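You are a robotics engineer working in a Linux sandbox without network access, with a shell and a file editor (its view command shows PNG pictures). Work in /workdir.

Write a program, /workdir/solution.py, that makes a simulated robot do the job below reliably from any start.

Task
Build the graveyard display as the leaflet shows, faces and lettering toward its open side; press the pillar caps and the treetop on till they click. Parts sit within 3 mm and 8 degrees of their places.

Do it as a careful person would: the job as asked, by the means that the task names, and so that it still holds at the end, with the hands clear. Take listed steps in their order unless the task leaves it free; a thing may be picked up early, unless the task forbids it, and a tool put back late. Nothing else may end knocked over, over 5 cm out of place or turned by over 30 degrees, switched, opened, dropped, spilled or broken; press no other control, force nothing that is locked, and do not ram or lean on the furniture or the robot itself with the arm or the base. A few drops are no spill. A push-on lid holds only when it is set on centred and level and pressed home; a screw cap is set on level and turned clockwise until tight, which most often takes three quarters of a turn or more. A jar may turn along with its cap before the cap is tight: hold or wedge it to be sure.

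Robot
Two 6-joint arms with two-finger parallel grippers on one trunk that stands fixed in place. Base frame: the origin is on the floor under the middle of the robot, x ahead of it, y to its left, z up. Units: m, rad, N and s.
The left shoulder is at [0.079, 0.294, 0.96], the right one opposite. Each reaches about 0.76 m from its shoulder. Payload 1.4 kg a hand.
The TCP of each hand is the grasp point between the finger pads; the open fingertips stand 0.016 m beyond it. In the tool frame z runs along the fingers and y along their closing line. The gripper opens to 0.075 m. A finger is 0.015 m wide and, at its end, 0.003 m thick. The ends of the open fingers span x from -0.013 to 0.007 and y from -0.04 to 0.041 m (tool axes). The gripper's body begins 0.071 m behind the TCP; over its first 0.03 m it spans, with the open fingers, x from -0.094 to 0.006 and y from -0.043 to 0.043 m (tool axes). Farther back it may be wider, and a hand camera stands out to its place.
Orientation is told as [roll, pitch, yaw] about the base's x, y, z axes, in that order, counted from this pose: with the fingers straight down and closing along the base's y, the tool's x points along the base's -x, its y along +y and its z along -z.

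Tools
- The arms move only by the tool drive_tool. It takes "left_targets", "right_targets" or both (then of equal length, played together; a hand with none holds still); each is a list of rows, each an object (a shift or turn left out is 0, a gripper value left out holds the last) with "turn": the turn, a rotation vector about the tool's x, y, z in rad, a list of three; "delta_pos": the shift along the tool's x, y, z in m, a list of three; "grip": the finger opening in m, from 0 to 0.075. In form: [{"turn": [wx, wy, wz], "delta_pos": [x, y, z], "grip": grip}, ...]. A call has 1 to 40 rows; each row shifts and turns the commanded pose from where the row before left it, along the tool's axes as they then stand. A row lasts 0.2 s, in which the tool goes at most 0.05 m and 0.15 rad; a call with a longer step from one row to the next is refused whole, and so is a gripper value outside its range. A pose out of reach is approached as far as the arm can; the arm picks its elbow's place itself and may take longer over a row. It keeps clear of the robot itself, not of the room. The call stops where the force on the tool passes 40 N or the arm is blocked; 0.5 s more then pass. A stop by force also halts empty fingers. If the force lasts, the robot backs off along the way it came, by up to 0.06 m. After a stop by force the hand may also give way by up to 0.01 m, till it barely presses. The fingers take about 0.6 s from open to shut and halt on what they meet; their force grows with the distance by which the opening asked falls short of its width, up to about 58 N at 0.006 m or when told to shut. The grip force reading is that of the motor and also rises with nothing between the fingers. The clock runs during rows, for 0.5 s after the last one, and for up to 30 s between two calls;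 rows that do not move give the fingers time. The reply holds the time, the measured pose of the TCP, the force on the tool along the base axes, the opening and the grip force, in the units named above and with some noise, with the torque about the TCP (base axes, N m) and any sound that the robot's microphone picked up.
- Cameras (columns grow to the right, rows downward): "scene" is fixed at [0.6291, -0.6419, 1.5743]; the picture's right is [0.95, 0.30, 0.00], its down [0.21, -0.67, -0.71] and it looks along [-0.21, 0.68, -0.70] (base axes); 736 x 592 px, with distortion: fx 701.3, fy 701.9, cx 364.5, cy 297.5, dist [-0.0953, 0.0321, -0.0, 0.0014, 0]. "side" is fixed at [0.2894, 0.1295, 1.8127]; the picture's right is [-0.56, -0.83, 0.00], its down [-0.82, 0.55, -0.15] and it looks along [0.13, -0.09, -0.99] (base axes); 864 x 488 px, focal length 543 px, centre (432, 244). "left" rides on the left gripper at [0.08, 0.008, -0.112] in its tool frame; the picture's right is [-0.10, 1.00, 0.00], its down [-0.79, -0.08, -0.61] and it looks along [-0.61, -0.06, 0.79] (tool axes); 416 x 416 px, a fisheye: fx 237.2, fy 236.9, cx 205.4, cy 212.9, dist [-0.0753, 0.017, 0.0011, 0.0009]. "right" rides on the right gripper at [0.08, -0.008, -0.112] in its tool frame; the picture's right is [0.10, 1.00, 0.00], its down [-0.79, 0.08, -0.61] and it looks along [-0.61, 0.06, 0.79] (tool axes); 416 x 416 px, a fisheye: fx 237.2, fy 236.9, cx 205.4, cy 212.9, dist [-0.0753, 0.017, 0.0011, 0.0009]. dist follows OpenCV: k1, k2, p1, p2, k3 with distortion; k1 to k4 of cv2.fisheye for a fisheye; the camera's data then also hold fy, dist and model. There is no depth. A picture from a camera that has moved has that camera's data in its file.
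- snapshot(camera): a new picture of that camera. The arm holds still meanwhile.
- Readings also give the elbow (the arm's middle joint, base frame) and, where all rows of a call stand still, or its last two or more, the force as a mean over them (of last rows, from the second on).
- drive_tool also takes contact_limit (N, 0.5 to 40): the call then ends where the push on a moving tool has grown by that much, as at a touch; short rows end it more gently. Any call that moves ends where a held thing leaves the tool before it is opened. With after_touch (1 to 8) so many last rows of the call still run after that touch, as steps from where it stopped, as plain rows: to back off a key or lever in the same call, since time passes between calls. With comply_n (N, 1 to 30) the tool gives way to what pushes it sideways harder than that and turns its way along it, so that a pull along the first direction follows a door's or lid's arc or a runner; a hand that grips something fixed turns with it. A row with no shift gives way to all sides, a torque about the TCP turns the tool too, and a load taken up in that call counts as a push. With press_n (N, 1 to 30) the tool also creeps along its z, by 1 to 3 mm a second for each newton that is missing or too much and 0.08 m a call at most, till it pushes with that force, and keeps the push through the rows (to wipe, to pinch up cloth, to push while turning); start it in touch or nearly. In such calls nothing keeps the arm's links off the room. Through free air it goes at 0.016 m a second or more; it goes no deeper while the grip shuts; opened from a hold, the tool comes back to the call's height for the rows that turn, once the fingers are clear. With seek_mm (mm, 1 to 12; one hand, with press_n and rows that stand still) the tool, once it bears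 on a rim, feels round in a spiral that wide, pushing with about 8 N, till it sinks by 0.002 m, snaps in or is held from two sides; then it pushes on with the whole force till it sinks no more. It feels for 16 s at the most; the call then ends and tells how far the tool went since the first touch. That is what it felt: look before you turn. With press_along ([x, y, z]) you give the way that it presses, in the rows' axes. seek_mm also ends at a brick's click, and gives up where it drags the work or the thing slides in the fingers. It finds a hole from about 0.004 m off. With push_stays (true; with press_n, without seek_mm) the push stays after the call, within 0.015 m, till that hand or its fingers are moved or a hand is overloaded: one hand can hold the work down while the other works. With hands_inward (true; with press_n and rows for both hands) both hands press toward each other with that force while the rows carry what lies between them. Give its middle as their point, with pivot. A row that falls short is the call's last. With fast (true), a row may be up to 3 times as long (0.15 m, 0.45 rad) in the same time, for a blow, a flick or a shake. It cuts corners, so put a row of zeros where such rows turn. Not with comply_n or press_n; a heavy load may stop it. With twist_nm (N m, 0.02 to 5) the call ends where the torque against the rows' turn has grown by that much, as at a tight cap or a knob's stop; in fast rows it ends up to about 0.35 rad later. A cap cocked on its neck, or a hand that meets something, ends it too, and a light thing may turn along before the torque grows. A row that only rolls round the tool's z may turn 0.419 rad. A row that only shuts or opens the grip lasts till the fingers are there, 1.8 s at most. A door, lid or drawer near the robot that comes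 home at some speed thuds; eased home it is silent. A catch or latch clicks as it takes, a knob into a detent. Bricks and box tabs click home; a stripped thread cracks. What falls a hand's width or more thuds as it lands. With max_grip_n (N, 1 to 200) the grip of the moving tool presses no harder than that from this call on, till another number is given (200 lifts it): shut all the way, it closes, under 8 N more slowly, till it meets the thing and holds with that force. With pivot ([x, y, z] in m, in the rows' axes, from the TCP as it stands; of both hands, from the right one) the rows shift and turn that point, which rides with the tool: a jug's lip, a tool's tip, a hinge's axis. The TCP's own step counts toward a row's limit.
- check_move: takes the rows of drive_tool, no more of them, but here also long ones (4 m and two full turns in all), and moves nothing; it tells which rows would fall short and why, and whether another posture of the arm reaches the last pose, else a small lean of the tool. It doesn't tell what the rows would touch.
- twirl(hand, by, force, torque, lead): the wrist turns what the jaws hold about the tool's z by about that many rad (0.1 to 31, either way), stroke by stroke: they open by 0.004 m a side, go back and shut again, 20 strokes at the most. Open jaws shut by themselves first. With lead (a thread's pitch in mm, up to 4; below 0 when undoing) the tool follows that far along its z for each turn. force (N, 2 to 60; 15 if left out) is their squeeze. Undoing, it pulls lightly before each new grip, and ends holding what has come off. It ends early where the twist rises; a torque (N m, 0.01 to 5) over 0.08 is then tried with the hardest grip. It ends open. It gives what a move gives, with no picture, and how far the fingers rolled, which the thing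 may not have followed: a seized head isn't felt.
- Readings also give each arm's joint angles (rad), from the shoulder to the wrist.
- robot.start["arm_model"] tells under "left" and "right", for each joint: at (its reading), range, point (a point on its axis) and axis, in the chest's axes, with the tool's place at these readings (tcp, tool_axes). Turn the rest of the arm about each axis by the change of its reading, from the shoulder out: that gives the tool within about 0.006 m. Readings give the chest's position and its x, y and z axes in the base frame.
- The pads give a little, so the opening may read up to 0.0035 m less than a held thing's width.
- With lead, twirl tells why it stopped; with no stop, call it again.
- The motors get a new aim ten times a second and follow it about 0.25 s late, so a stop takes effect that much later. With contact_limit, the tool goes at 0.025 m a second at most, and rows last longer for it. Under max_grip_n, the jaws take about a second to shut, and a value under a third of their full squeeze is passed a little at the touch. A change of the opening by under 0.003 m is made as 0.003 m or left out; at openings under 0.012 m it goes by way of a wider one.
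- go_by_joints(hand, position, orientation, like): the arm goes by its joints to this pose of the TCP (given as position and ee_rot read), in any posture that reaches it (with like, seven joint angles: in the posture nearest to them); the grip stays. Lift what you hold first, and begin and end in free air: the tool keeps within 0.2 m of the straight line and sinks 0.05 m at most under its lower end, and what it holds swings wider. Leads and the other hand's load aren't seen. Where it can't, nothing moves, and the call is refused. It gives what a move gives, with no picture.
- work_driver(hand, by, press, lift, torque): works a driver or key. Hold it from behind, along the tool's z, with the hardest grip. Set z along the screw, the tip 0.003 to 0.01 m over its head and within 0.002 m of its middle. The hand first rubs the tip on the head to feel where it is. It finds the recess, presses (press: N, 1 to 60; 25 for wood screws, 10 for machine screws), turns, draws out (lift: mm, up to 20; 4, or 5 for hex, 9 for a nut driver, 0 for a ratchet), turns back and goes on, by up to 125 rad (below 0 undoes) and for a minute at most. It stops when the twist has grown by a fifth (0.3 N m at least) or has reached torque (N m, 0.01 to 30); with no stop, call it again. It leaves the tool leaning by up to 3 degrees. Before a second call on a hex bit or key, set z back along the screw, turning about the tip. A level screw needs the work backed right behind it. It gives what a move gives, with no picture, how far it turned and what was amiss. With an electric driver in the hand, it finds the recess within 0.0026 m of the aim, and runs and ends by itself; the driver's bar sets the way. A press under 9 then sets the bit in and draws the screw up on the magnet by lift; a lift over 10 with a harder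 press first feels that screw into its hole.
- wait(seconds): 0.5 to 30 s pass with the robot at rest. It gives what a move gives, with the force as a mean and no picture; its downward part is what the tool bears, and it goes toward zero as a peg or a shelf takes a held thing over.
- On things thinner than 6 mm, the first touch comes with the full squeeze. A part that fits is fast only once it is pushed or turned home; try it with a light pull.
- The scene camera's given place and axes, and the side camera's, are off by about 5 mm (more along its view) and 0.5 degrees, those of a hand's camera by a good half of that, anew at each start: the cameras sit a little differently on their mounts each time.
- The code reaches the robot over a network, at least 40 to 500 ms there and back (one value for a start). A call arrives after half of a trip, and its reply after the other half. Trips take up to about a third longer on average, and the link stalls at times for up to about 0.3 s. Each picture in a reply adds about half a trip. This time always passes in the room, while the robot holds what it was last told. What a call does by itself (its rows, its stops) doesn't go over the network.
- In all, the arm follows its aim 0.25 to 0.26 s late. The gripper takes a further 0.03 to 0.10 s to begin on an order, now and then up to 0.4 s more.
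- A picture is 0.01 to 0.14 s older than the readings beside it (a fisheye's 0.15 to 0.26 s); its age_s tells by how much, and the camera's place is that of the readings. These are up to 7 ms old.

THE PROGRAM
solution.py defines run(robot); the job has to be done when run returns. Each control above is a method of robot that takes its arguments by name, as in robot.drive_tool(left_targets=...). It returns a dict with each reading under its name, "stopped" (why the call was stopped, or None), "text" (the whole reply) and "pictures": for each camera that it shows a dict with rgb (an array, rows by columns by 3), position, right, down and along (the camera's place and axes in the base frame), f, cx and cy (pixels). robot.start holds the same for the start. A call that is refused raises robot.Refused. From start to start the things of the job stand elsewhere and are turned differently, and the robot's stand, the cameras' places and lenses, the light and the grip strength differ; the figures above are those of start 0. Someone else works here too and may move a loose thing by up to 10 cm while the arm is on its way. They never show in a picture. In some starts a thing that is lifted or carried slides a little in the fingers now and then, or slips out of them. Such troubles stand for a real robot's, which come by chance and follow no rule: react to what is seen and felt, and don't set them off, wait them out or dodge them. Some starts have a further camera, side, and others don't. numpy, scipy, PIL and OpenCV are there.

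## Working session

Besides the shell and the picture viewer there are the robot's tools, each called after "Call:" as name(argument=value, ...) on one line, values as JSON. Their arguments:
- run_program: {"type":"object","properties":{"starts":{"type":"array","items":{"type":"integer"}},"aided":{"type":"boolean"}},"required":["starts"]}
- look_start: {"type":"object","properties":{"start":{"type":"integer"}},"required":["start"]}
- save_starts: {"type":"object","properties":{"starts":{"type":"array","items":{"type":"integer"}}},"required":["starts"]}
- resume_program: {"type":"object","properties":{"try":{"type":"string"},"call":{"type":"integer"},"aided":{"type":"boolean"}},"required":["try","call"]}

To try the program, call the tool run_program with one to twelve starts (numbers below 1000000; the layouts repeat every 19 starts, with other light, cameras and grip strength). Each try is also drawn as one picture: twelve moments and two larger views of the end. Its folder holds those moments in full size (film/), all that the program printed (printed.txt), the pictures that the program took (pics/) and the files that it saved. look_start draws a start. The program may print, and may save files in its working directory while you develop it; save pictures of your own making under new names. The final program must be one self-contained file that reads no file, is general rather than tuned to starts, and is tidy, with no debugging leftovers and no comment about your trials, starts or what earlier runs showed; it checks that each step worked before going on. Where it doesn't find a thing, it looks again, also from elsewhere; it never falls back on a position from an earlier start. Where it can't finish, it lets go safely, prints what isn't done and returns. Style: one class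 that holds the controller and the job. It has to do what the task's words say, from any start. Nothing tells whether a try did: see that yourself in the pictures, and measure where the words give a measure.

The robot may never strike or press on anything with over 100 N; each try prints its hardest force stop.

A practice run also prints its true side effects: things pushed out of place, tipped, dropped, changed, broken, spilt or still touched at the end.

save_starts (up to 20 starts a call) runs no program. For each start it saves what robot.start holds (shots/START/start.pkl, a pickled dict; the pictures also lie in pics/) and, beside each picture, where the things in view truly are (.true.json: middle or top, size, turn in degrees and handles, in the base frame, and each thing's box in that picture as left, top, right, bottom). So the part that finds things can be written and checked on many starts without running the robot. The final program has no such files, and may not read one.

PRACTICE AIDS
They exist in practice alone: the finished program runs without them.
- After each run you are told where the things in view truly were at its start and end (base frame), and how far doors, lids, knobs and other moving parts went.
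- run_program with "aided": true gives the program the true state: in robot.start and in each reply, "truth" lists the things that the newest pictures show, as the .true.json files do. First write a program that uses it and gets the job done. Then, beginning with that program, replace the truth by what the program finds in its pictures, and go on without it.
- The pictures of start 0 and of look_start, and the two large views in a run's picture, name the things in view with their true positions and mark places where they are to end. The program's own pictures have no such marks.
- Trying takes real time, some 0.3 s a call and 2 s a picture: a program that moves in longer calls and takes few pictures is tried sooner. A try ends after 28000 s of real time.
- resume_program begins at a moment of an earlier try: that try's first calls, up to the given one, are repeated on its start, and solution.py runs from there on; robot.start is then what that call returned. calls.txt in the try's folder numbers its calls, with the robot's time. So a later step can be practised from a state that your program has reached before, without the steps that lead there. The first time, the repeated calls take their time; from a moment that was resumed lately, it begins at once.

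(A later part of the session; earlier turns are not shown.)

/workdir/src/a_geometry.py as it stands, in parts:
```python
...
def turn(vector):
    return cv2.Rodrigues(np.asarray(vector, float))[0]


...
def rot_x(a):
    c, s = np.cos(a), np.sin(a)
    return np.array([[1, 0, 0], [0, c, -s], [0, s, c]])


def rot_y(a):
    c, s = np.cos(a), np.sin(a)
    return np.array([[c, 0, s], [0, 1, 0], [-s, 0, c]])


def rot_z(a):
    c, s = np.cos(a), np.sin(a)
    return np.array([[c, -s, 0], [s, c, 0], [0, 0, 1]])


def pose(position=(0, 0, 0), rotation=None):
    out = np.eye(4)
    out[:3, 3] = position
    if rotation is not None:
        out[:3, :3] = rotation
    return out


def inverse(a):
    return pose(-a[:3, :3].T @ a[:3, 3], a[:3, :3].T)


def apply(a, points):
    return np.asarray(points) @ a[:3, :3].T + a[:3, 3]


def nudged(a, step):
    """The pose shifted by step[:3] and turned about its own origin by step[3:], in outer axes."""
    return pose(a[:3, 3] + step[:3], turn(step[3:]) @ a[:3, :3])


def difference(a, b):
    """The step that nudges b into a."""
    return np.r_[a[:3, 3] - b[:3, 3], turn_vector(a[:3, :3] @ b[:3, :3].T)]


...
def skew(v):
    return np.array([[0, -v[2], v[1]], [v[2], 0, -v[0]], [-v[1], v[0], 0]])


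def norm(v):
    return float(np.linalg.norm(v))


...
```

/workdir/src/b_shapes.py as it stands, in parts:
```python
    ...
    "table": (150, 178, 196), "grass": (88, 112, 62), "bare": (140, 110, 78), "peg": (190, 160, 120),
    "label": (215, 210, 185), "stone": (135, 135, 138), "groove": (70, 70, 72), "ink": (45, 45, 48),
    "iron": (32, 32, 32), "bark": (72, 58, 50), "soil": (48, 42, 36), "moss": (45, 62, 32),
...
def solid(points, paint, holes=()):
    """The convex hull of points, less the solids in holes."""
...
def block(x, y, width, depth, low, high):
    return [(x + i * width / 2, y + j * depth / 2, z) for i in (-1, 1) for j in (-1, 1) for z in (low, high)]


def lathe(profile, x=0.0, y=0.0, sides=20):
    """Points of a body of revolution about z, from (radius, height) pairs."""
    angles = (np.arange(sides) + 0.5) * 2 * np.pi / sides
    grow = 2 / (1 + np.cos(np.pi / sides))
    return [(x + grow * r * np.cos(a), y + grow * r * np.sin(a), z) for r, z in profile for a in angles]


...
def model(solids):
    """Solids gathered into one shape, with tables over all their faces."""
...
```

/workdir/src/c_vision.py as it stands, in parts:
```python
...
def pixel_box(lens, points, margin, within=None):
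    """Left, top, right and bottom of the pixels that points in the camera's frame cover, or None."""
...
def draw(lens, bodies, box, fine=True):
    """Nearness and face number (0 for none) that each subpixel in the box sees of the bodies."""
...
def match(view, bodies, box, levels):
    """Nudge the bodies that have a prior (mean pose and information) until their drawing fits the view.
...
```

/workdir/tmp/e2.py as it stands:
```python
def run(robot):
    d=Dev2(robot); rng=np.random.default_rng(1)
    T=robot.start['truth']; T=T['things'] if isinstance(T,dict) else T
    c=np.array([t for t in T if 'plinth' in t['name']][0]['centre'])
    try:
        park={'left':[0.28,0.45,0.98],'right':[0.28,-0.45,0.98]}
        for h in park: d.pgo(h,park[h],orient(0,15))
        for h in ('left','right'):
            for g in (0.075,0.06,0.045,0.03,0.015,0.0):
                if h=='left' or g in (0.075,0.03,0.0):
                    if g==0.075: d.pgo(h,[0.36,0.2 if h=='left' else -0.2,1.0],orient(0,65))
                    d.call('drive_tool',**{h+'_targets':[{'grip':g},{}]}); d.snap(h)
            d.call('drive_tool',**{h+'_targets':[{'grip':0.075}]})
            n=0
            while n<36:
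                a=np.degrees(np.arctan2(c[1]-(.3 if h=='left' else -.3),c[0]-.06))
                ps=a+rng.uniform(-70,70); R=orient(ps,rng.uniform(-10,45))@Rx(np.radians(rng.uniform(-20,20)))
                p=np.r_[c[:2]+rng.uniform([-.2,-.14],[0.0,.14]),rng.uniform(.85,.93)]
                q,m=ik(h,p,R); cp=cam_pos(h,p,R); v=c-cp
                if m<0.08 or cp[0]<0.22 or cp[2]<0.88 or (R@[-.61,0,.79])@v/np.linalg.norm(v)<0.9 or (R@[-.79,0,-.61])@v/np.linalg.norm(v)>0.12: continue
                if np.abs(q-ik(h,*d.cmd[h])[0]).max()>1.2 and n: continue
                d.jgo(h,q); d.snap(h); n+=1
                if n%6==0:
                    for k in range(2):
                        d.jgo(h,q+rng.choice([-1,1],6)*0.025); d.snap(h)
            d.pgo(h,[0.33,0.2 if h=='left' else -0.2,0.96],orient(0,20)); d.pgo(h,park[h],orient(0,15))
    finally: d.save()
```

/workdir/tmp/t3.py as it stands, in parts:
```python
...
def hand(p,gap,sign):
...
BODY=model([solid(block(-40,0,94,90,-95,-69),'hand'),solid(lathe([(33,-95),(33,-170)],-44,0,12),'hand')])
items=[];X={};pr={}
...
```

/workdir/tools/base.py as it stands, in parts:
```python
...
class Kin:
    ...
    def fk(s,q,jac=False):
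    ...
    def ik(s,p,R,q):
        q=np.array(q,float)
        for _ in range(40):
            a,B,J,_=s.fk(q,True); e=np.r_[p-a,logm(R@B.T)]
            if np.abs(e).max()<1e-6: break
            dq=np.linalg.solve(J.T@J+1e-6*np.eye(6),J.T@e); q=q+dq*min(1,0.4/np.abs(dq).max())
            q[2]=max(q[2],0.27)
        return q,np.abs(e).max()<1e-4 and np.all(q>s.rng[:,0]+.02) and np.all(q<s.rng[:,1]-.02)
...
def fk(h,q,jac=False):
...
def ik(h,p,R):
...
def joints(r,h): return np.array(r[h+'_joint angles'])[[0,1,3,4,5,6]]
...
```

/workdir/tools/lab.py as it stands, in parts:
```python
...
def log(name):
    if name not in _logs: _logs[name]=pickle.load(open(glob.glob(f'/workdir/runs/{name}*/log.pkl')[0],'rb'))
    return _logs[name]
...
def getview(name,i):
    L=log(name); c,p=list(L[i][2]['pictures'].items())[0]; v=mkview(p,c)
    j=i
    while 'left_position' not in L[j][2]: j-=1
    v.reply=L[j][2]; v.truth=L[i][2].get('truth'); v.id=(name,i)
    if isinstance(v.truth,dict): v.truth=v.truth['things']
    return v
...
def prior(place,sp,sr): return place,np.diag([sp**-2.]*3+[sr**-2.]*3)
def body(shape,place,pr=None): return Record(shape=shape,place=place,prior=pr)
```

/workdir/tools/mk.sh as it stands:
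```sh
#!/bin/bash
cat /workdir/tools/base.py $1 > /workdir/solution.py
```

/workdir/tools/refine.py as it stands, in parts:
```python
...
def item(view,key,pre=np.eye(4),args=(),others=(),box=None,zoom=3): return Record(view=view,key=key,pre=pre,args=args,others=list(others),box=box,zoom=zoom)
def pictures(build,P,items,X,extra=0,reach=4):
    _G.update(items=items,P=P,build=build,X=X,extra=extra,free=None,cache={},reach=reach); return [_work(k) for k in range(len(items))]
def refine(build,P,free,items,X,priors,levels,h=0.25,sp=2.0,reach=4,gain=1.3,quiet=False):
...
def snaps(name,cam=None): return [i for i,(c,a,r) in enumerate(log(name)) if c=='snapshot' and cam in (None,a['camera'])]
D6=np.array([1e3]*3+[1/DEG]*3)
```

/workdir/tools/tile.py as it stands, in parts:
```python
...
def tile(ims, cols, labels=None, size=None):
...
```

View /workdir/tmp/a.png

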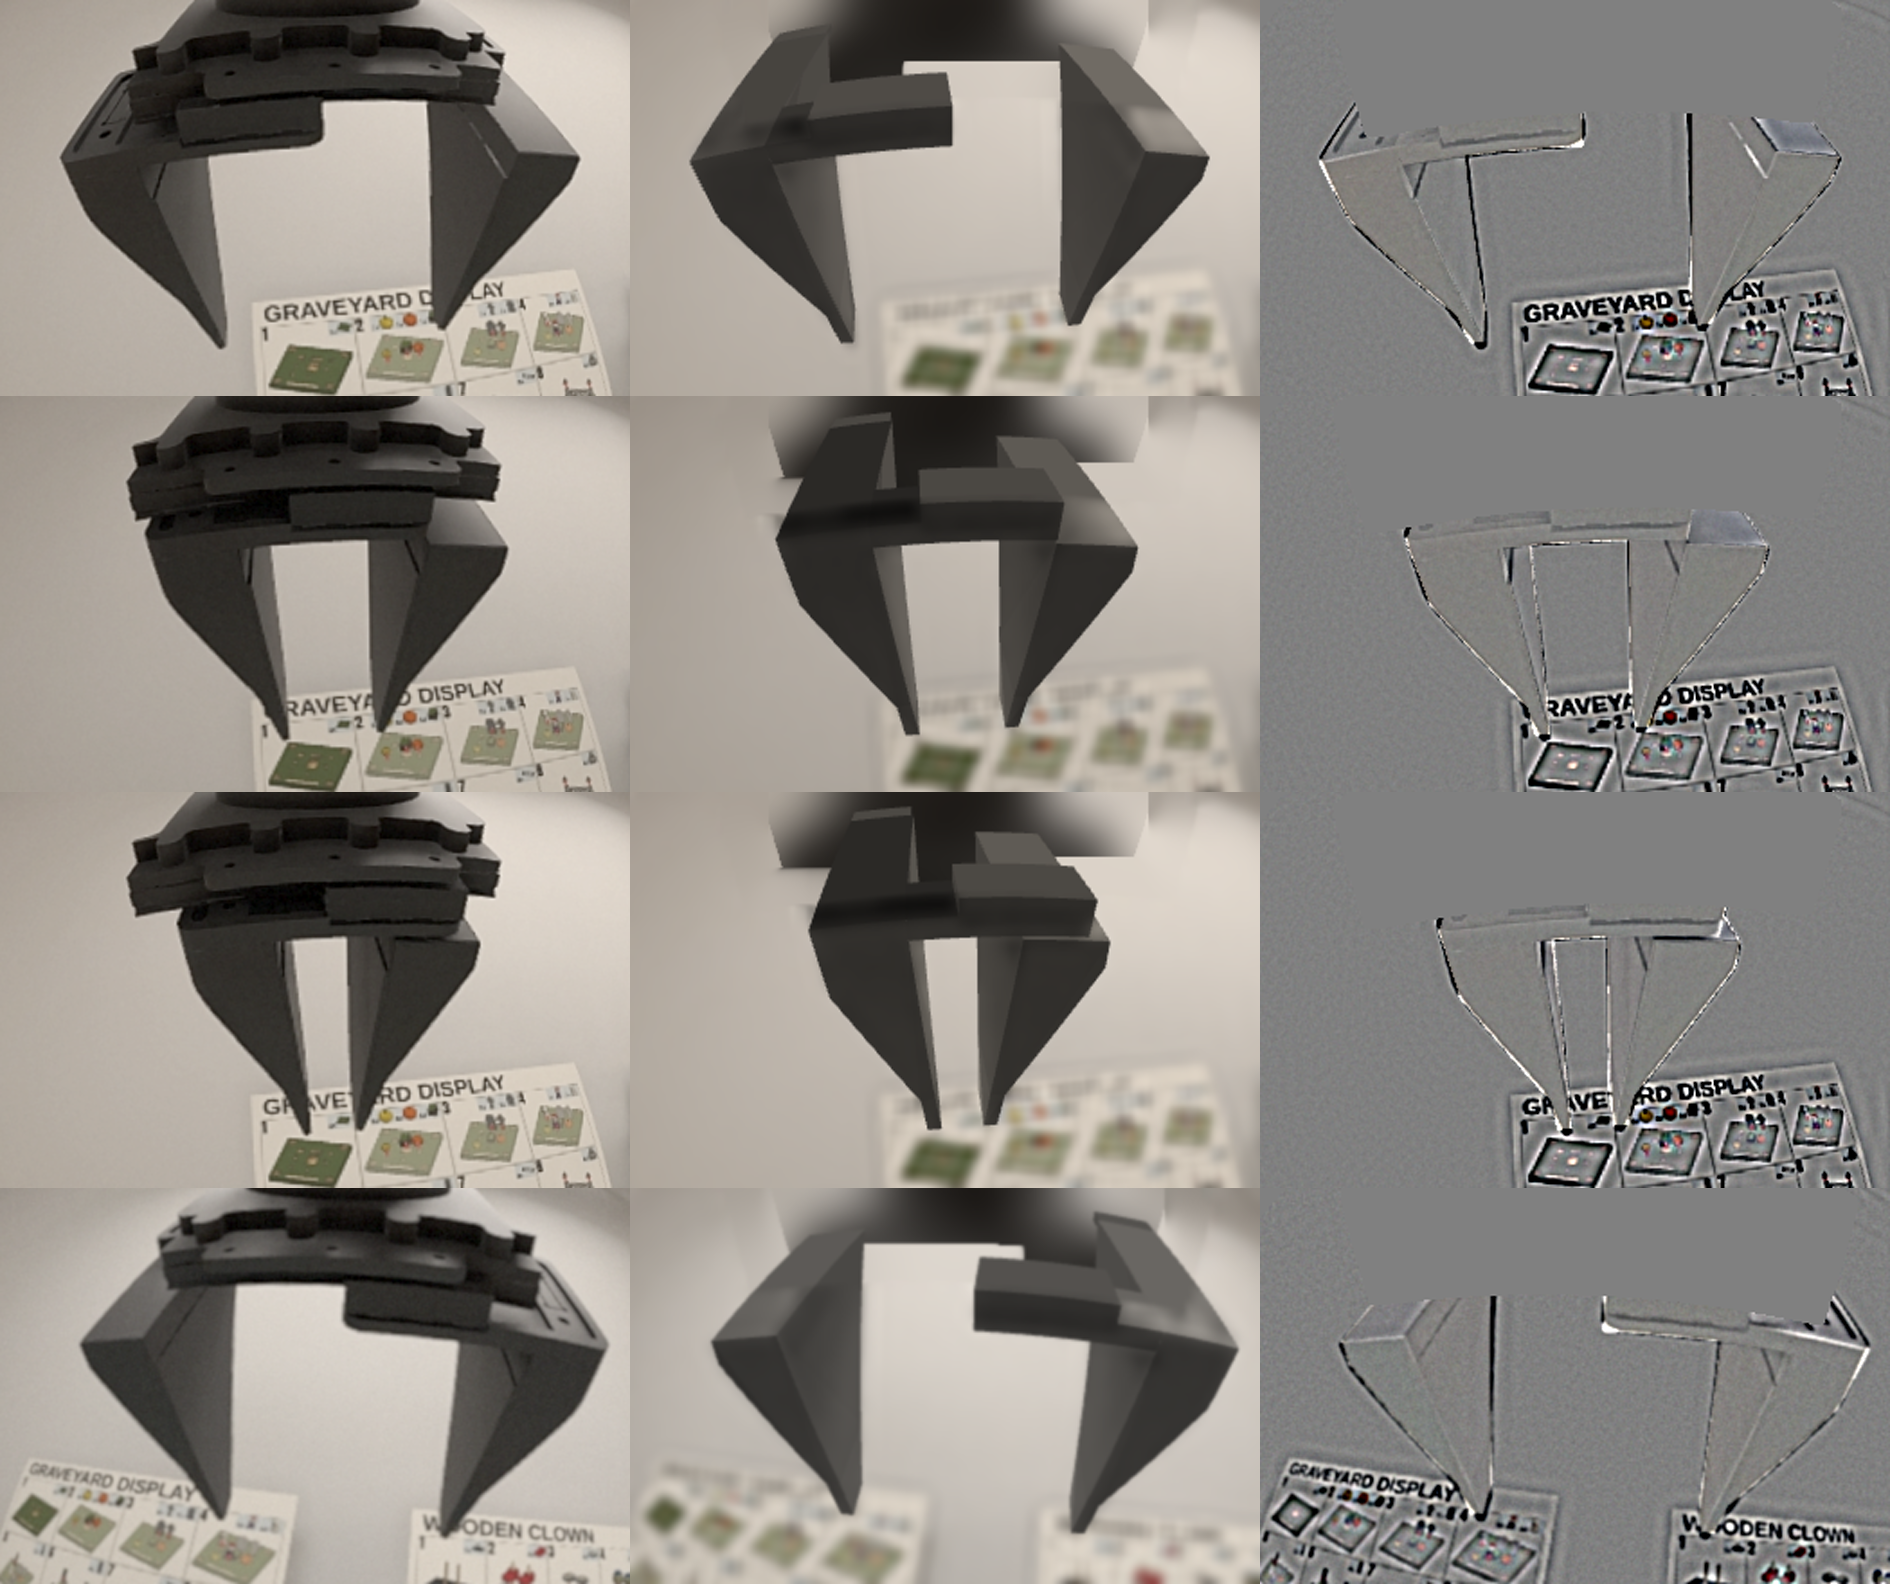

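```bash
cd /workdir && cat > tmp/t4.py <<'E'
exec(open('/workdir/tmp/t3.py').read().split("items=[]")[0])
PH,XH=pickle.load(open('tmp/hand.pkl','rb'))
_m={}
def handmask(v,st):
    k=(st,v.cam)
    if k not in _m:
        m=draw(v.lens,[body(BODY,XH[k]),body(hand(Record(**PH),75,1 if v.cam=='left' else -1),XH[k])],(0,0,416,416),False)[1][0]>0
        _m[k]=v.lens.usable&~(cv2.dilate(m.astype(np.uint8),np.ones((9,9)))>0)
    v.usable=_m[k].copy()
PP=dict(W=168,H=14,D=10,c=68.5,cw=19,hx=4,hy=36.5,hw=31,hd=11,hD=10,kx=42,ky=36.5,kw=13,kd=9,kD=10,mx=3.5,my=2.5,mw=25,md=33,mD=10,tx=-37,ty=35,tr=8.5,tD=10,ly=-74,lw=86,ld=13.5,lh=.3,
 gx=-38.5,gy=-3,ox=42,oy=-7,yx=-36.5,yy=-43,dx=6,dy=-47,pr=3,gh=27,oh=27,yh=27,dh=27,pt=1.2,pk=3.5)
def plinth(p):
    H=p.H
    holes=[solid(block(i*p.c,j*p.c,p.cw,p.cw,H-p.D,H+2),'bare') for i in(-1,1) for j in(-1,1)]
    holes+=[solid(block(p.hx,p.hy,p.hw,p.hd,H-p.hD,H+2),'bare'),solid(block(p.kx,p.ky,p.kw,p.kd,H-p.kD,H+2),'bare'),solid(block(p.mx,p.my,p.mw,p.md,H-p.mD,H+2),'bare'),
      solid(lathe([(p.tr,H-p.tD),(p.tr,H+2)],p.tx,p.ty),'bare')]
    S=[solid(block(0,0,p.W,p.W,0,H),'grass',holes),solid(block(0,p.ly,p.lw,p.ld,H-1,H+p.lh),'label'),solid(block(0,p.ly,77,5.5,H-1,H+p.lh+.05),'text')]
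    for x,y,h in [(p.gx,p.gy,p.gh),(p.ox,p.oy,p.oh),(p.yx,p.yy,p.yh),(p.dx,p.dy,p.dh)]: S.append(solid(lathe([(p.pr,H-1),(p.pr,h-p.pk),(p.pt,h)],x,y,12),'peg'))
    return model(S)
def fitall(job):
    st,h=job; n='011_start'+st; S=plinth(Record(**PP)); out=[]; off=np.eye(4)
    for i in snaps(n,h)[6 if h=='left' else 3:]:
        v=getview(n,i); handmask(v,st); v.lens.blur=BL[st,h]
        t=[t for t in log(n)[0][2]['truth'] if 'plinth' in t['name']][0]
        W=pose([*t['centre'][:2],.74],rot_z(t['yaw']*DEG))
        b=body(S,OLD[st,h,i] if (st,h,i) in OLD else off@inverse(v.pose)@W); b.prior=prior(b.place,.02,.1)
        if (st,h,i) not in OLD:
            match(v,[b],pixel_box(v.lens,apply(b.place,S.frame),30),[8,8,6,6,4,4,3,2])
        c=match(v,[b],pixel_box(v.lens,apply(b.place,S.frame),10),[1.5,1,.5,0,0,0,0])
        q=np.mean(np.log1p(c.misfit/6)[(c.spread[1]>.5)&(v.usable[c.box[1]:c.box[3],c.box[0]:c.box[2]])])
        if q<.3: off=b.place@inverse(inverse(v.pose)@W)
        out.append(Record(st=st,h=h,i=i,place=b.place,info=b.evidence.information,q=q,given=v.pose,W=W,reply={k:x for k,x in v.reply.items() if k not in('pictures','truth','text')}))
    return out
BL={('0','left'):.5,('0','right'):.75,('3','left'):.5,('3','right'):.75,('5','left'):.5,('5','right'):.6,('12','left'):.9,('12','right'):.5}
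OLD={}
if os.path.exists('tmp/fits.pkl'): OLD={(f.st,f.h,f.i):f.place for f in pickle.load(open('tmp/fits.pkl','rb')) if f.q<.4}
if os.path.exists('tmp/plinth.pkl'): PP.update(pickle.load(open('tmp/plinth.pkl','rb')))
if __name__=='__main__':
    with mp.get_context('fork').Pool(2) as pool: F=sum(pool.map(fitall,list(BL)),[])
    pickle.dump(F,open('tmp/fits.pkl','wb'))
    for k in BL: print(k,np.sort([f.q for f in F if (f.st,f.h)==k])[[0,12,24,36,-4,-3,-2,-1]])
E
sed -i 's/"label": (215, 210, 185),/"label": (215, 210, 185), "text": (160, 155, 135),/' src/b_shapes.py
time python tmp/t4.py
cat > tmp/t5.py <<'E'
exec(open('/workdir/tmp/t4.py').read().split("if __name__")[0])
F=pickle.load(open('tmp/fits.pkl','rb')); items=[];X={};pr={}
for k in BL:
    G=sorted([f for f in F if (f.st,f.h)==k and f.q<.35],key=lambda f:norm(f.place[:3,3]))[:8:2]
    for f in G:
        v=getview('011_start'+f.st,f.i); handmask(v,f.st); v.lens.blur=BL[k]; key=k+(f.i,)
        X[key]=f.place; pr[key]=prior(f.place,.02,.1); items.append(item(v,key,zoom=1.7))
refine(plinth,PP,[k for k in PP if k!='W'],items,X,pr,[1,.5,0,0,0],sp=3)
pickle.dump(PP,open('tmp/plinth.pkl','wb'))
cv2.imwrite('tmp/a.png',tile([r[1] for r in pictures(plinth,PP,[items[i] for i in(8,24,28)],X)],1))
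E
time python tmp/t5.py
```

```text
('0', 'left') [0.08 0.1  0.11 0.13 0.13 0.13 0.13 0.14]
('0', 'right') [0.03 0.04 0.04 0.05 0.06 0.07 0.07 0.07]
('3', 'left') [0.06 0.07 0.08 0.09 0.12 0.12 0.12 0.14]
('3', 'right') [0.03 0.04 0.04 0.05 0.06 0.06 0.06 0.07]
('5', 'left') [0.09 0.11 0.13 0.17 0.26 0.26 0.28 0.28]
('5', 'right') [0.06 0.07 0.1  0.14 0.21 0.21 0.23 0.25]
('12', 'left') [0.03 0.03 0.04 0.05 0.07 0.08 0.08 0.09]
('12', 'right') [0.07 0.08 0.09 0.09 0.11 0.12 0.12 0.18]
level 1 cost 134930 step 4.291535886708326
level 0.5 cost 142323 step 1.0610670841541585
level 0 cost 117326 step 0.21798637148865846
level 0 cost 116770 step 0.2258024351877565
level 0 cost 116458 step 0.2665100710814727
H=14.99, D=11.49, c=68.11, cw=18.48, hx=4.36, hy=37.81, hw=31.00, hd=10.72, hD=11.55, kx=42.33, ky=37.78, kw=12.96, kd=8.71, kD=13.73(~0.3), mx=4.16, my=4.01, mw=24.90, md=33.06, mD=11.49, tx=-35.70, ty=35.50, tr=8.66, tD=12.34, ly=-73.88, lw=84.56, ld=13.22, lh=0.43, gx=-37.79, gy=-2.13, ox=41.57, oy=-6.24, yx=-35.90, yy=-42.29, dx=6.32, dy=-46.19, pr=2.63, gh=26.44, oh=26.82, yh=26.45, dh=26.65, pt=2.00, pk=2.15
real	0m42.089s
user	1m20.429s
sys	0m0.673s

real	0m25.028s
user	0m45.432s
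sys	0m2.277s
```

View /workdir/tmp/a.png

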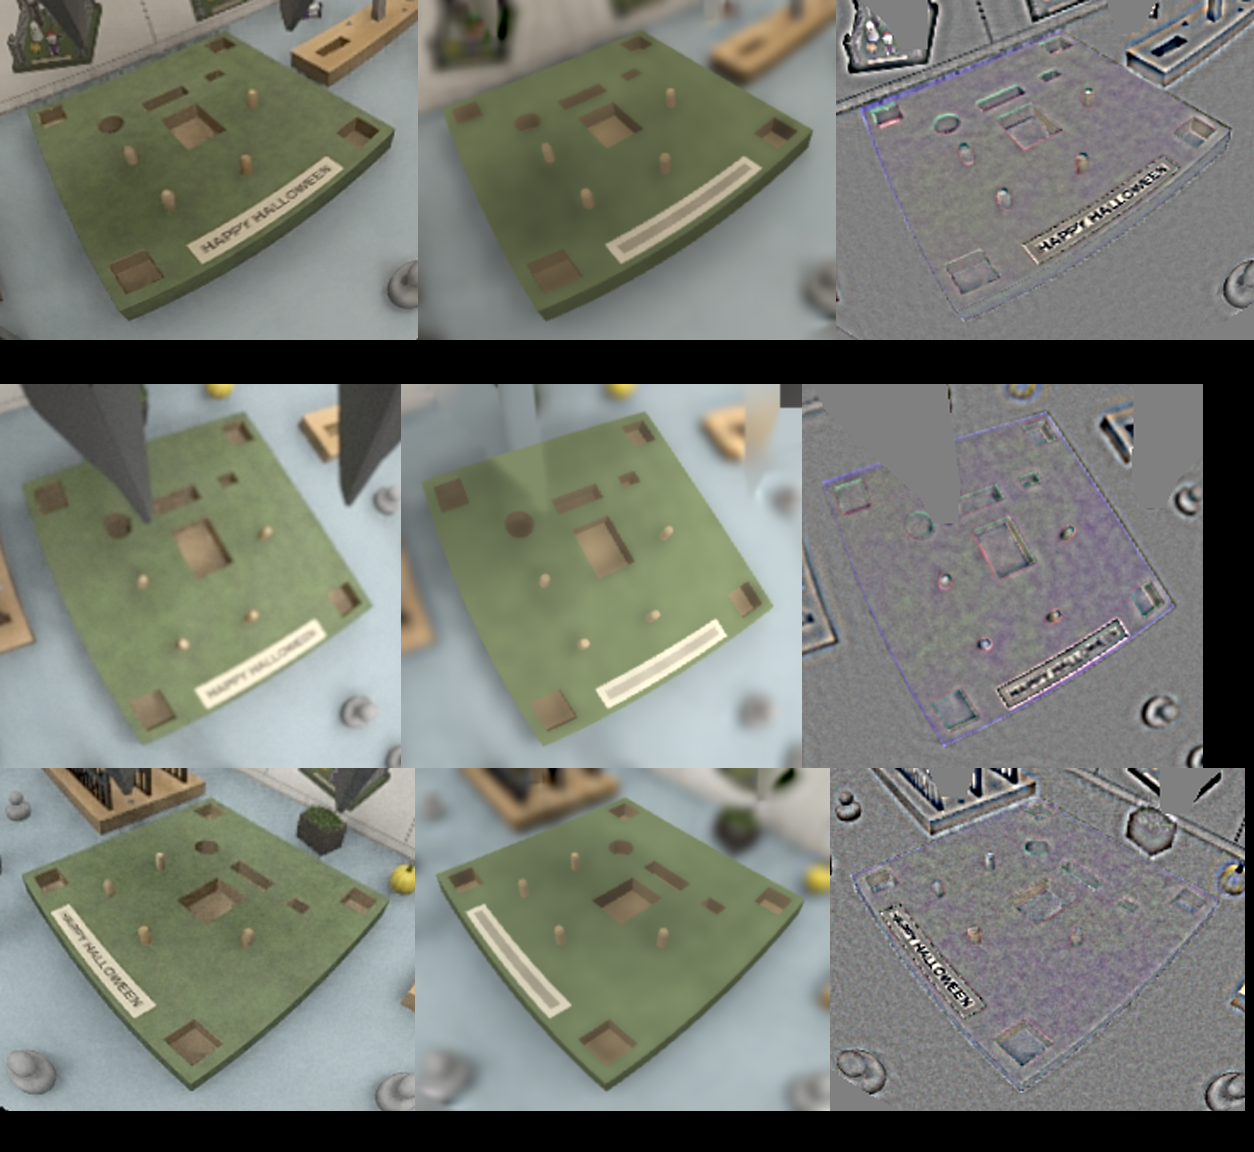

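```bash
cd /workdir && python tmp/t4.py >/dev/null && cat > tmp/t6.py <<'E'
exec(open('/workdir/tools/refine.py').read())
F=pickle.load(open('tmp/fits.pkl','rb'))
for st in('0','3','5','12'):
  for h in('left','right'):
    G=[f for f in F if (f.st,f.h)==(st,h)]
    R=np.array([f.given[:3,:3] for f in G]); d=np.array([f.given[:3,3]-f.reply[h+'_position'] for f in G])
    A=np.concatenate([R,np.tile(np.eye(3),(len(G),1,1))],2).reshape(-1,6); x=np.linalg.lstsq(A,d.ravel(),rcond=None)[0]
    Tq=[pose(*B.fk(h,B.joints(f.reply,h))) for f in G]
    M=np.array([inverse(t)@f.given for t,f in zip(Tq,G)])
    e=np.array([t[:3,3]-f.reply[h+'_position'] for t,f in zip(Tq,G)])
    print(st,h,'m',M.mean(0)[:3,:3]@x[:3]*1e3,'b',x[3:]*1e3,'sd',(A@x-d.ravel()).reshape(-1,3).std(0)*1e3,'| via q',M.mean(0)[:3,3]*1e3,M.std(0)[:3,3]*1e3,'fk-pos',e.mean(0)*1e3,e.std(0)*1e3)
    print('   plinth err',np.mean([difference(f.given@f.place,f.W) for f in G],0)*D6,np.std([difference(f.given@f.place,f.W) for f in G],0)*D6)
L=log('011_start3'); print({k:v for k,v in L[20][2]['pictures']['left'].items() if k!='rgb'} if L[20][0]=='snapshot' else {k:v for k,v in L[21][2]['pictures']['left'].items() if k!='rgb'})
print(L[0][2]['pictures']['left'].keys())
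E
python tmp/t6.py
```

```text
0 left m [  80.02    7.97 -111.31] b [-0.84  0.93  0.06] sd [0.3 0.3 0.3] | via q [  80.73    8.47 -111.97] [0.43 0.51 0.29] fk-pos [ 0.02  0.1  -0.21] [0.26 0.2  0.32]
   plinth err [-12.29   4.85  -8.35  -2.5    3.36   1.82] [4.4  4.04 5.72 0.38 0.37 0.67]
0 right m [  79.93   -7.91 -111.81] b [-0.23  1.15 -0.67] sd [0.26 0.29 0.31] | via q [  79.84   -6.95 -111.17] [0.59 0.45 0.38] fk-pos [ 0.04 -0.04 -0.13] [0.35 0.34 0.36]
   plinth err [ 6.75 10.66  8.83  0.61 -1.9   0.15] [1.58 3.05 3.75 0.33 0.2  0.3 ]
3 left m [  79.82    7.96 -111.53] b [-1.27  0.29 -0.13] sd [0.26 0.19 0.27] | via q [  80.87    7.72 -111.83] [0.38 0.51 0.38] fk-pos [ 0.01  0.04 -0.07] [0.25 0.25 0.31]
   plinth err [  3.14 -12.48   9.86  -1.26  -3.21  -1.32] [2.34 4.61 4.49 0.63 0.35 0.43]
3 right m [  79.83   -7.73 -111.79] b [-0.78  0.51 -0.56] sd [0.27 0.29 0.24] | via q [  80.33   -7.01 -111.5 ] [0.41 0.4  0.31] fk-pos [ 0.03  0.09 -0.04] [0.24 0.25 0.27]
   plinth err [-5.29 10.89  5.27  1.99 -0.48 -0.69] [1.93 2.76 2.44 0.37 0.53 0.27]
5 left m [  79.9     7.94 -111.59] b [-1.36  0.01 -0.3 ] sd [0.28 0.24 0.39] | via q [  81.06    7.56 -111.95] [0.41 0.59 0.42] fk-pos [ 0.09  0.06 -0.1 ] [0.22 0.27 0.35]
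   plinth err [ 1.95 -8.72 11.68 -1.92 -1.21  0.31] [2.64 2.77 2.51 0.41 0.23 0.16]
5 right m [  79.91   -7.74 -111.62] b [-1.06  0.33 -0.44] sd [0.25 0.26 0.37] | via q [  80.62   -7.01 -111.63] [0.5  0.38 0.4 ] fk-pos [ 0.01 -0.01 -0.14] [0.26 0.28 0.34]
   plinth err [ 0.56  0.34 -6.97 -2.64  0.01  0.9 ] [4.1  3.14 2.94 0.45 0.43 0.62]
12 left m [  80.05    7.84 -111.39] b [-1.03 -0.54  0.06] sd [0.26 0.3  0.25] | via q [  80.61    7.03 -111.61] [0.52 0.45 0.35] fk-pos [ 0.04 -0.03 -0.04] [0.27 0.29 0.26]
   plinth err [  2.07 -10.67  -0.62  -2.01  -0.67   1.93] [5.25 2.75 4.68 0.51 0.5  0.42]
12 right m [  80.09   -7.88 -111.38] b [-1.15 -0.1  -0.16] sd [0.47 0.45 0.68] | via q [  80.91   -7.29 -111.56] [0.57 0.61 0.51] fk-pos [ 0.07  0.02 -0.11] [0.22 0.26 0.31]
   plinth err [-6.95 24.48 19.85  4.43 -1.5   0.45] [3.81 3.15 4.09 0.32 0.58 0.19]
{'position': array([0.24, 0.04, 0.93]), 'right': array([-0.19,  0.97, -0.14]), 'down': array([0.41, 0.21, 0.89]), 'along': array([ 0.89,  0.11, -0.44]), 'f': 237.2, 'cx': 205.4, 'cy': 212.9, 'fy': 236.9, 'dist': array([-0.08,  0.02,  0.  ,  0.  ]), 'model': 'fisheye', 'age_s': 0.212}
dict_keys(['position', 'right', 'down', 'along', 'f', 'cx', 'cy', 'fy', 'dist', 'model', 'age_s', 'rgb'])
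```

```bash
cd /workdir && cat > tmp/t7.py <<'E'
exec(open('/workdir/tools/refine.py').read())
from scipy.optimize import least_squares
F=pickle.load(open('tmp/fits.pkl','rb'))
M0={'left':pose([.080,.008,-.1116],turn([-0.4950,-0.5468,1.6012])),'right':pose([.080,-.008,-.1116],turn([-0.5330,-0.4824,1.4158]))}
def frames(h,q):
    s=1 if h=='left' else -1
    T=[pose([.06,.3*s,.96],rot_z(-s*q[0]))]
    T.append(T[-1]@pose([.02,0,0],rot_y(q[1]))); T.append(T[-1]@pose([0,0,.264],rot_y(q[2]))); T.append(T[-1]@pose([-.06,0,.245],rot_y(q[3])))
    T.append(T[-1]@pose([0,0,.074],rot_x(-s*(q[4]-np.pi/2)))); T.append(T[-1]@pose([0,0,0],rot_z(-s*q[5]))); T.append(T[-1]@pose([.044,0,.1664]))
    return T
MASS=[(1,[0,0,.13],1.2),(2,[-.05,0,.12],.9),(3,[0,0,.06],.4),(4,[0,0,.03],.35),(5,[0.005,0,.07],.7)]
def torque(h,q):
    T=frames(h,q); _,_,J,P=B.fk(h,q,True); ax=J[3:].T
    return np.array([sum(np.cross(apply(T[k],c)-P[j],[0,0,-9.81*m])@ax[j] for k,c,m in MASS if k>=j) for j in range(6)])
def cols(h,q,cam):
    _,_,J,P=B.fk(h,q,True); ax=J[3:].T; return np.vstack([np.cross(ax,cam[:3,3]-P).T,ax.T])
def free6(T,cam):
    R=T[:3,:3]; r=cam[:3,3]-T[:3,3]; return np.block([[R,-skew(r)@R],[np.zeros((3,3)),R]])
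def study(st,h,use,viaq=False,show=False):
    G=[f for f in F if (f.st,f.h)==(st,h)]; th=None; L=log('011_start'+st)
    rows=[]
    for n,f in enumerate(G):
        T=f.given@inverse(M0[h]); q=B.joints(f.reply,h) if viaq else B.ik(h,T[:3,3],T[:3,:3])[0]
        qp=B.joints(L[f.i-3][2],h)
        rows.append(Record(q=q,tau=torque(h,q),dirn=np.sign(q-qp),f=f))
    def feats(r):
        out=[]; I=np.eye(6)
        for j in range(6): out.append((f'off{j}',I[j],.05))
        if 'sag' in use: out+=[(f'sag{j}',I[j]*r.tau[j],.03) for j in range(1,6)]
        if 'gain' in use: out+=[(f'gain{j}',I[j]*(r.q[j]-[0,.8,1.3,.6,1.57,0][j]),.03) for j in range(6)]
        if 'back' in use: out+=[(f'back{j}',I[j]*r.dirn[j],.01) for j in range(6)]
        if 'sign' in use: out+=[(f'sign{j}',I[j]*np.tanh(r.tau[j]/.03),.01) for j in range(3,6)]
        if 'ecc' in use: out+=[(f'ecc{j}{k}',I[j]*fn(r.q[j]),.01) for j in range(6) for k,fn in (('s',np.sin),('c',np.cos))]
        return out
    fe=feats(rows[0]); nf=len(fe); ng=36 if 'geo' in use else 0
    sig=np.r_[[f[2] for f in fe],[.005]*3+[.008]*3,[.0004,.0004,.0002,1e-4,1e-4,.005],np.tile([.002]*3+[.005]*3,ng//6)]
    if 'scale' in use: sig=np.r_[sig,.01]
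    x=np.zeros(len(sig))
    for it in range(4):
        A=[];b=[];E=[]
        W=nudged(G[0].W,x[nf+6:nf+12])
        for r in rows:
            Fm=np.array([f[1] for f in feats(r)]).T; q=r.q+Fm@x[:nf]; T=frames(h,q); cam=T[-1]@nudged(M0[h],x[nf:nf+6])
            Rt=T[-1][:3,:3]; Z=np.zeros((3,3))
            Jc=np.hstack([cols(h,q,cam)@Fm,np.block([[Rt,Z],[Z,Rt]]),np.zeros((6,6))]+[free6(pose([.06,.3*(1 if h=='left' else -1),.96]) if k==0 else T[k],cam) for k in range(ng//6)])
            if ng: cam=nudged(cam,Jc[:,nf+12:]@x[nf+12:nf+12+ng])
            pl=r.f.place.copy()
            if 'scale' in use: pl[:3,3]*=1+x[-1]
            seen=cam@pl; d=seen[:3,3]-cam[:3,3]
            J=np.block([[np.eye(3),-skew(d)],[Z,np.eye(3)]])@Jc; J[:,nf+6:nf+12]=-np.eye(6)
            if 'scale' in use: J=np.c_[J,np.r_[d,0,0,0]]
            e=difference(W,seen); Rc=np.block([[cam[:3,:3],Z],[Z,cam[:3,:3]]])
            C=Rc@np.linalg.inv(r.f.info)@Rc.T*4+np.diag([.0002]*3+[.001]*3)**2; Lw=np.linalg.cholesky(np.linalg.inv(C)).T
            A.append(Lw@J); b.append(Lw@e); E.append(e)
        A=np.vstack(A); b=np.concatenate(b); H=A.T@A+np.diag(sig**-2); x+=np.linalg.solve(H,A.T@b-x/sig**2)
    print(st,h,use,'chi',round(np.sqrt(np.mean(b*b)),2),'rms',np.std(E,0)*D6)
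    if show:
        sd=np.sqrt(np.diag(np.linalg.inv(H)))
        print('    ',' '.join(f'{f[0]}={x[i]*1e3:.1f}~{sd[i]*1e3:.1f}' for i,f in enumerate(fe))); print('     mount',x[nf:nf+6]*D6,sd[nf:nf+6]*D6,'plinth',x[nf+6:nf+12]*D6, 'scale',x[-1]*1e3)
        if ng: print((x[nf+12:nf+12+ng].reshape(-1,6)*D6))
    return x,rows,np.array(E)
if __name__=='__main__':
  for st,h in(('0','left'),('12','right'),('3','right')):
    for use in([],['sag'],['sag','back'],['sag','gain'],['sag','geo'],['sag','back','gain','geo','sign','ecc','scale']): study(st,h,use)
    study(st,h,['sag','back','gain','geo','sign','ecc','scale'],viaq=True)
E
python tmp/t7.py
```

```text
Traceback (most recent call last):
  File "/workdir/tmp/t7.py", line 64, in <module>
    for use in([],['sag'],['sag','back'],['sag','gain'],['sag','geo'],['sag','back','gain','geo','sign','ecc','scale']): study(st,h,use)
                                                                                                                         ~~~~~^^^^^^^^^^
  File "/workdir/tmp/t7.py", line 24, in study
    qp=B.joints(L[f.i-3][2],h)
  File "/workdir/tools/base.py", line 124, in joints
    def joints(r,h): return np.array(r[h+'_joint angles'])[[0,1,3,4,5,6]]
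                                     ~^^^^^^^^^^^^^^^^^^^
KeyError: 'left_joint angles'
```

```bash
cd /workdir && sed -i "s/qp=B.joints(L\[f.i-3\]\[2\],h)/qp=B.joints([l[2] for l in L[:f.i-1] if 'left_position' in l[2]][-1],h)/" tmp/t7.py && python tmp/t7.py
```

```text
0 left [] chi 3.73 rms [1.21 1.56 1.09 0.22 0.23 0.2 ]
0 left ['sag'] chi 3.31 rms [1.08 1.37 0.83 0.19 0.23 0.19]
0 left ['sag', 'back'] chi 2.13 rms [0.75 0.64 0.77 0.16 0.16 0.12]
0 left ['sag', 'gain'] chi 3.11 rms [0.96 1.27 0.83 0.2  0.19 0.19]
0 left ['sag', 'geo'] chi 2.98 rms [0.92 1.27 0.81 0.17 0.13 0.19]
0 left ['sag', 'back', 'gain', 'geo', 'sign', 'ecc', 'scale'] chi 1.74 rms [0.62 0.48 0.68 0.12 0.12 0.11]
0 left ['sag', 'back', 'gain', 'geo', 'sign', 'ecc', 'scale'] chi 1.42 rms [0.59 0.47 0.46 0.1  0.1  0.1 ]
12 right [] chi 6.02 rms [2.07 1.7  1.93 0.31 0.29 0.23]
12 right ['sag'] chi 5.96 rms [1.96 1.75 1.95 0.32 0.25 0.22]
12 right ['sag', 'back'] chi 5.16 rms [1.47 1.56 1.94 0.31 0.25 0.18]
12 right ['sag', 'gain'] chi 5.66 rms [1.74 1.75 2.02 0.33 0.26 0.29]
12 right ['sag', 'geo'] chi 5.34 rms [1.68 1.47 1.93 0.27 0.35 0.17]
12 right ['sag', 'back', 'gain', 'geo', 'sign', 'ecc', 'scale'] chi 4.16 rms [1.16 1.15 1.69 0.27 0.25 0.16]
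12 right ['sag', 'back', 'gain', 'geo', 'sign', 'ecc', 'scale'] chi 5.65 rms [1.57 1.58 2.19 0.42 0.35 0.27]
3 right [] chi 2.9 rms [0.93 1.24 0.94 0.3  0.58 0.22]
3 right ['sag'] chi 2.87 rms [0.93 1.2  0.94 0.32 0.54 0.22]
3 right ['sag', 'back'] chi 1.85 rms [0.53 0.8  0.88 0.31 0.51 0.22]
3 right ['sag', 'gain'] chi 2.77 rms [0.93 1.11 0.93 0.35 0.51 0.29]
3 right ['sag', 'geo'] chi 2.64 rms [0.9  1.12 0.89 0.29 0.53 0.25]
3 right ['sag', 'back', 'gain', 'geo', 'sign', 'ecc', 'scale'] chi 1.54 rms [0.49 0.68 0.83 0.31 0.48 0.19]
3 right ['sag', 'back', 'gain', 'geo', 'sign', 'ecc', 'scale'] chi 1.56 rms [0.47 0.7  0.91 0.29 0.46 0.19]
```

```bash
cd /workdir && cat > tmp/t8.py <<'E'
exec(open('/workdir/tmp/t7.py').read().split("if __name__")[0])
for st in('0','3','5','12'):
  for h in('left','right'):
    x,rows,E=study(st,h,['sag','back','scale'],show=True,viaq=True)
    if (st,h) in (('12','right'),('3','right')): print(np.round(np.linalg.norm(E[:,:3],axis=1)*1e3,1),np.round(np.linalg.norm(E[:,3:],axis=1)/DEG,1))
E
python tmp/t8.py; sed -i 's/d.jgo(h,q); d.snap(h)/d.jgo(h,q,hold=3); d.snap(h)/; s/\*0.025); d.snap(h)/*0.025,hold=3); d.snap(h)/; s/d.pgo(h,\[0.36,0.2 if h==.left. else -0.2,1.0\],orient(0,65))/d.pgo(h,[0.36,0.2 if h=="left" else -0.2,1.03],orient(0,85))/; s/if h==.left. or g in (0.075,0.03,0.0):/if True:/; s/0.015,0.0)/0.015,0.006)/' tmp/e2.py; cat tmp/e2.py | head -16; tools/mk.sh tmp/e2.py
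```

```text
0 left ['sag', 'back', 'scale'] chi 1.82 rms [0.72 0.55 0.62 0.15 0.15 0.12]
     off0=24.8~0.8 off1=-23.1~2.0 off2=21.3~2.8 off3=-35.8~1.0 off4=53.8~0.4 off5=-39.6~7.8 sag1=1.6~0.1 sag2=-0.9~0.5 sag3=4.3~0.9 sag4=3.6~1.9 sag5=62.6~22.4 back0=-2.7~0.1 back1=-1.0~0.1 back2=-0.7~0.1 back3=-1.0~0.1 back4=-1.9~0.1 back5=-1.4~0.2
     mount [-4.02 -2.82  1.89  0.16 -0.53  0.1 ] [0.15 0.94 0.34 0.03 0.03 0.44] plinth [ 1.26 -0.48  0.05 -0.01  0.01 -0.51] scale -0.012970917807961292
0 right ['sag', 'back', 'scale'] chi 1.87 rms [0.61 0.72 0.57 0.17 0.19 0.13]
     off0=-16.0~0.7 off1=-3.1~2.3 off2=4.5~2.7 off3=24.1~0.9 off4=-17.7~0.4 off5=6.5~7.8 sag1=0.7~0.1 sag2=-1.4~0.5 sag3=15.6~0.9 sag4=17.9~2.1 sag5=-42.1~24.8 back0=-2.3~0.1 back1=-0.9~0.1 back2=0.2~0.1 back3=-0.8~0.1 back4=-2.3~0.1 back5=-1.4~0.3
     mount [ 3.69  2.12  0.05  0.06 -0.11 -0.03] [0.18 1.   0.39 0.03 0.03 0.44] plinth [-1.56 -0.94 -0.15  0.01  0.01 -0.85] scale 2.8607809180958848
3 left ['sag', 'back', 'scale'] chi 1.97 rms [0.7  0.74 0.66 0.24 0.17 0.13]
     off0=-21.7~0.9 off1=26.1~2.2 off2=-25.2~2.6 off3=52.4~1.0 off4=-12.5~0.5 off5=16.0~7.8 sag1=-0.7~0.1 sag2=2.1~0.5 sag3=4.8~1.1 sag4=2.8~2.5 sag5=-14.0~24.6 back0=-2.8~0.1 back1=-1.6~0.1 back2=0.2~0.1 back3=-0.5~0.1 back4=-1.7~0.1 back5=-1.0~0.2
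     mount [-0.84  0.3  -2.92  0.16 -0.07 -0.03] [0.16 0.97 0.4  0.03 0.03 0.44] plinth [-5.42  3.01 -0.19 -0.01  0.    0.68] scale 7.869369388930545
3 right ['sag', 'back', 'scale'] chi 1.92 rms [0.62 0.76 0.95 0.34 0.49 0.23]
     off0=-7.8~0.8 off1=14.4~2.7 off2=6.6~3.6 off3=23.9~1.2 off4=15.2~0.6 off5=-2.5~7.8 sag1=-0.7~0.1 sag2=-1.6~0.7 sag3=8.1~1.3 sag4=0.3~2.9 sag5=-31.2~24.5 back0=-2.6~0.1 back1=-0.9~0.1 back2=0.2~0.1 back3=-0.6~0.1 back4=-1.7~0.1 back5=-1.5~0.3
     mount [-2.61  0.85 -0.73  0.02 -0.22 -0.02] [0.2  0.96 0.48 0.04 0.04 0.44] plinth [-2.56 -1.73 -0.25  0.01  0.   -1.24] scale 7.818637199567317
[2.1 1.3 2.3 1.5 1.7 0.7 0.9 1.1 1.  1.8 1.6 1.2 1.7 0.7 1.3 1.4 1.  1.  1.5 1.7 1.7 0.9 1.1 0.5 1.1 0.6 0.5 1.3 0.6 0.9 1.  2.  0.4 0.8 0.9 1.2 2.6 1.6 0.7 0.8 2.3 3.1
 1.1 0.8 1.2 1.  0.6 1.7] [0.8 0.3 0.3 0.2 0.5 0.6 0.6 0.7 0.2 0.9 0.9 0.4 0.4 0.5 0.5 0.3 0.6 0.7 0.7 0.4 0.7 0.5 0.4 0.4 0.7 0.6 0.6 0.6 0.4 0.1 0.2 0.7 0.4 0.7 0.5 0.4 0.7 0.7 0.6 0.7 1.7 1.8
 0.3 0.4 0.6 0.4 0.5 0.6]
5 left ['sag', 'back', 'scale'] chi 1.89 rms [0.74 0.65 0.75 0.13 0.15 0.16]
     off0=-8.3~0.7 off1=12.3~2.3 off2=-13.5~3.4 off3=25.7~1.0 off4=2.4~0.5 off5=-20.7~7.8 sag1=0.0~0.1 sag2=1.4~0.6 sag3=5.1~1.1 sag4=4.4~2.2 sag5=12.5~23.2 back0=-2.8~0.1 back1=-1.0~0.1 back2=0.2~0.1 back3=-0.4~0.1 back4=-1.1~0.1 back5=-0.9~0.2
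     mount [ 3.8  -0.67  1.04 -0.18 -0.2   0.05] [0.17 1.   0.39 0.03 0.03 0.44] plinth [-3.93  2.12 -0.11 -0.01  0.   -0.14] scale 4.216149080792634
5 right ['sag', 'back', 'scale'] chi 2.04 rms [0.69 0.62 0.7  0.21 0.25 0.14]
     off0=-13.3~0.7 off1=-31.9~2.4 off2=18.5~3.4 off3=-30.0~1.0 off4=-36.3~0.4 off5=32.4~7.8 sag1=1.8~0.1 sag2=1.0~0.6 sag3=5.3~1.1 sag4=20.3~2.1 sag5=24.5~24.6 back0=-2.9~0.1 back1=-0.8~0.1 back2=-0.4~0.1 back3=-0.7~0.1 back4=-1.9~0.1 back5=-0.9~0.2
     mount [ 2.03 -1.69 -2.93  0.03 -0.45  0.08] [0.2  0.99 0.4  0.03 0.03 0.44] plinth [ 2.15  1.5   0.14  0.01  0.01 -0.98] scale -1.896059980187664
12 left ['sag', 'back', 'scale'] chi 1.75 rms [0.73 0.55 0.65 0.27 0.21 0.14]
     off0=4.4~1.0 off1=12.9~2.4 off2=6.1~3.3 off3=24.0~1.1 off4=25.3~0.5 off5=-36.1~7.8 sag1=-0.8~0.1 sag2=-1.8~0.7 sag3=6.6~1.2 sag4=-1.1~2.6 sag5=39.1~24.8 back0=-3.1~0.1 back1=-1.4~0.1 back2=-0.4~0.1 back3=-1.9~0.1 back4=-1.8~0.1 back5=-2.6~0.2
     mount [ 3.29  3.53 -7.13  0.04 -0.32 -0.01] [0.21 1.   0.42 0.03 0.04 0.44] plinth [-4.08  1.82 -0.14  0.   -0.    0.06] scale 6.511173129955379
12 right ['sag', 'back', 'scale'] chi 6.92 rms [1.95 2.   2.67 0.39 0.35 0.19]
     off0=-17.6~0.7 off1=29.9~2.4 off2=22.3~3.4 off3=67.0~0.9 off4=31.8~0.5 off5=3.9~7.8 sag1=-0.4~0.1 sag2=-9.1~0.6 sag3=20.9~1.1 sag4=5.8~2.6 sag5=-25.4~23.7 back0=-3.3~0.1 back1=-0.2~0.1 back2=-0.1~0.1 back3=1.1~0.1 back4=-1.8~0.1 back5=-2.1~0.2
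     mount [-0.36  0.28  3.46 -0.18 -0.27  0.  ] [0.15 0.97 0.4  0.03 0.03 0.44] plinth [-3.96 -3.92  0.2   0.01  0.01 -1.21] scale 7.114031722637854
[ 2.2  2.5  1.8  1.   3.1  3.4  0.7  2.7  2.2  2.   2.7  1.3  2.   2.4  1.6  1.   0.7  2.5  1.2  0.9  0.4 21.2  1.7  1.3  8.5  2.   0.5  2.9  2.2  1.5  2.3  1.9  4.8
  0.8  2.6  1.5  1.4  1.7  1.5  1.2  2.9  1.4  2.2  3.5  2.4  2.   1.3  2.2] [0.5 0.5 0.6 0.4 0.4 0.3 0.4 0.5 0.4 0.2 0.3 0.2 0.3 0.6 0.8 0.7 0.5 0.6 0.5 0.4 0.3 2.7 0.1 0.1 0.9 0.4 0.3 0.5 0.5 0.3 0.5 0.4 0.4 0.5 0.5 0.6 0.5 0.2 0.4 0.3 0.5 0.2
 0.4 0.5 0.6 0.3 0.3 0.3]
def run(robot):
    d=Dev2(robot); rng=np.random.default_rng(1)
    T=robot.start['truth']; T=T['things'] if isinstance(T,dict) else T
    c=np.array([t for t in T if 'plinth' in t['name']][0]['centre'])
    try:
        park={'left':[0.28,0.45,0.98],'right':[0.28,-0.45,0.98]}
        for h in park: d.pgo(h,park[h],orient(0,15))
        for h in ('left','right'):
            for g in (0.075,0.06,0.045,0.03,0.015,0.006):
                if True:
                    if g==0.075: d.pgo(h,[0.36,0.2 if h=="left" else -0.2,1.03],orient(0,85))
                    d.call('drive_tool',**{h+'_targets':[{'grip':g},{}]}); d.snap(h)
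            d.call('drive_tool',**{h+'_targets':[{'grip':0.075}]})
            n=0
            while n<36:
                a=np.degrees(np.arctan2(c[1]-(.3 if h=='left' else -.3),c[0]-.06))
```

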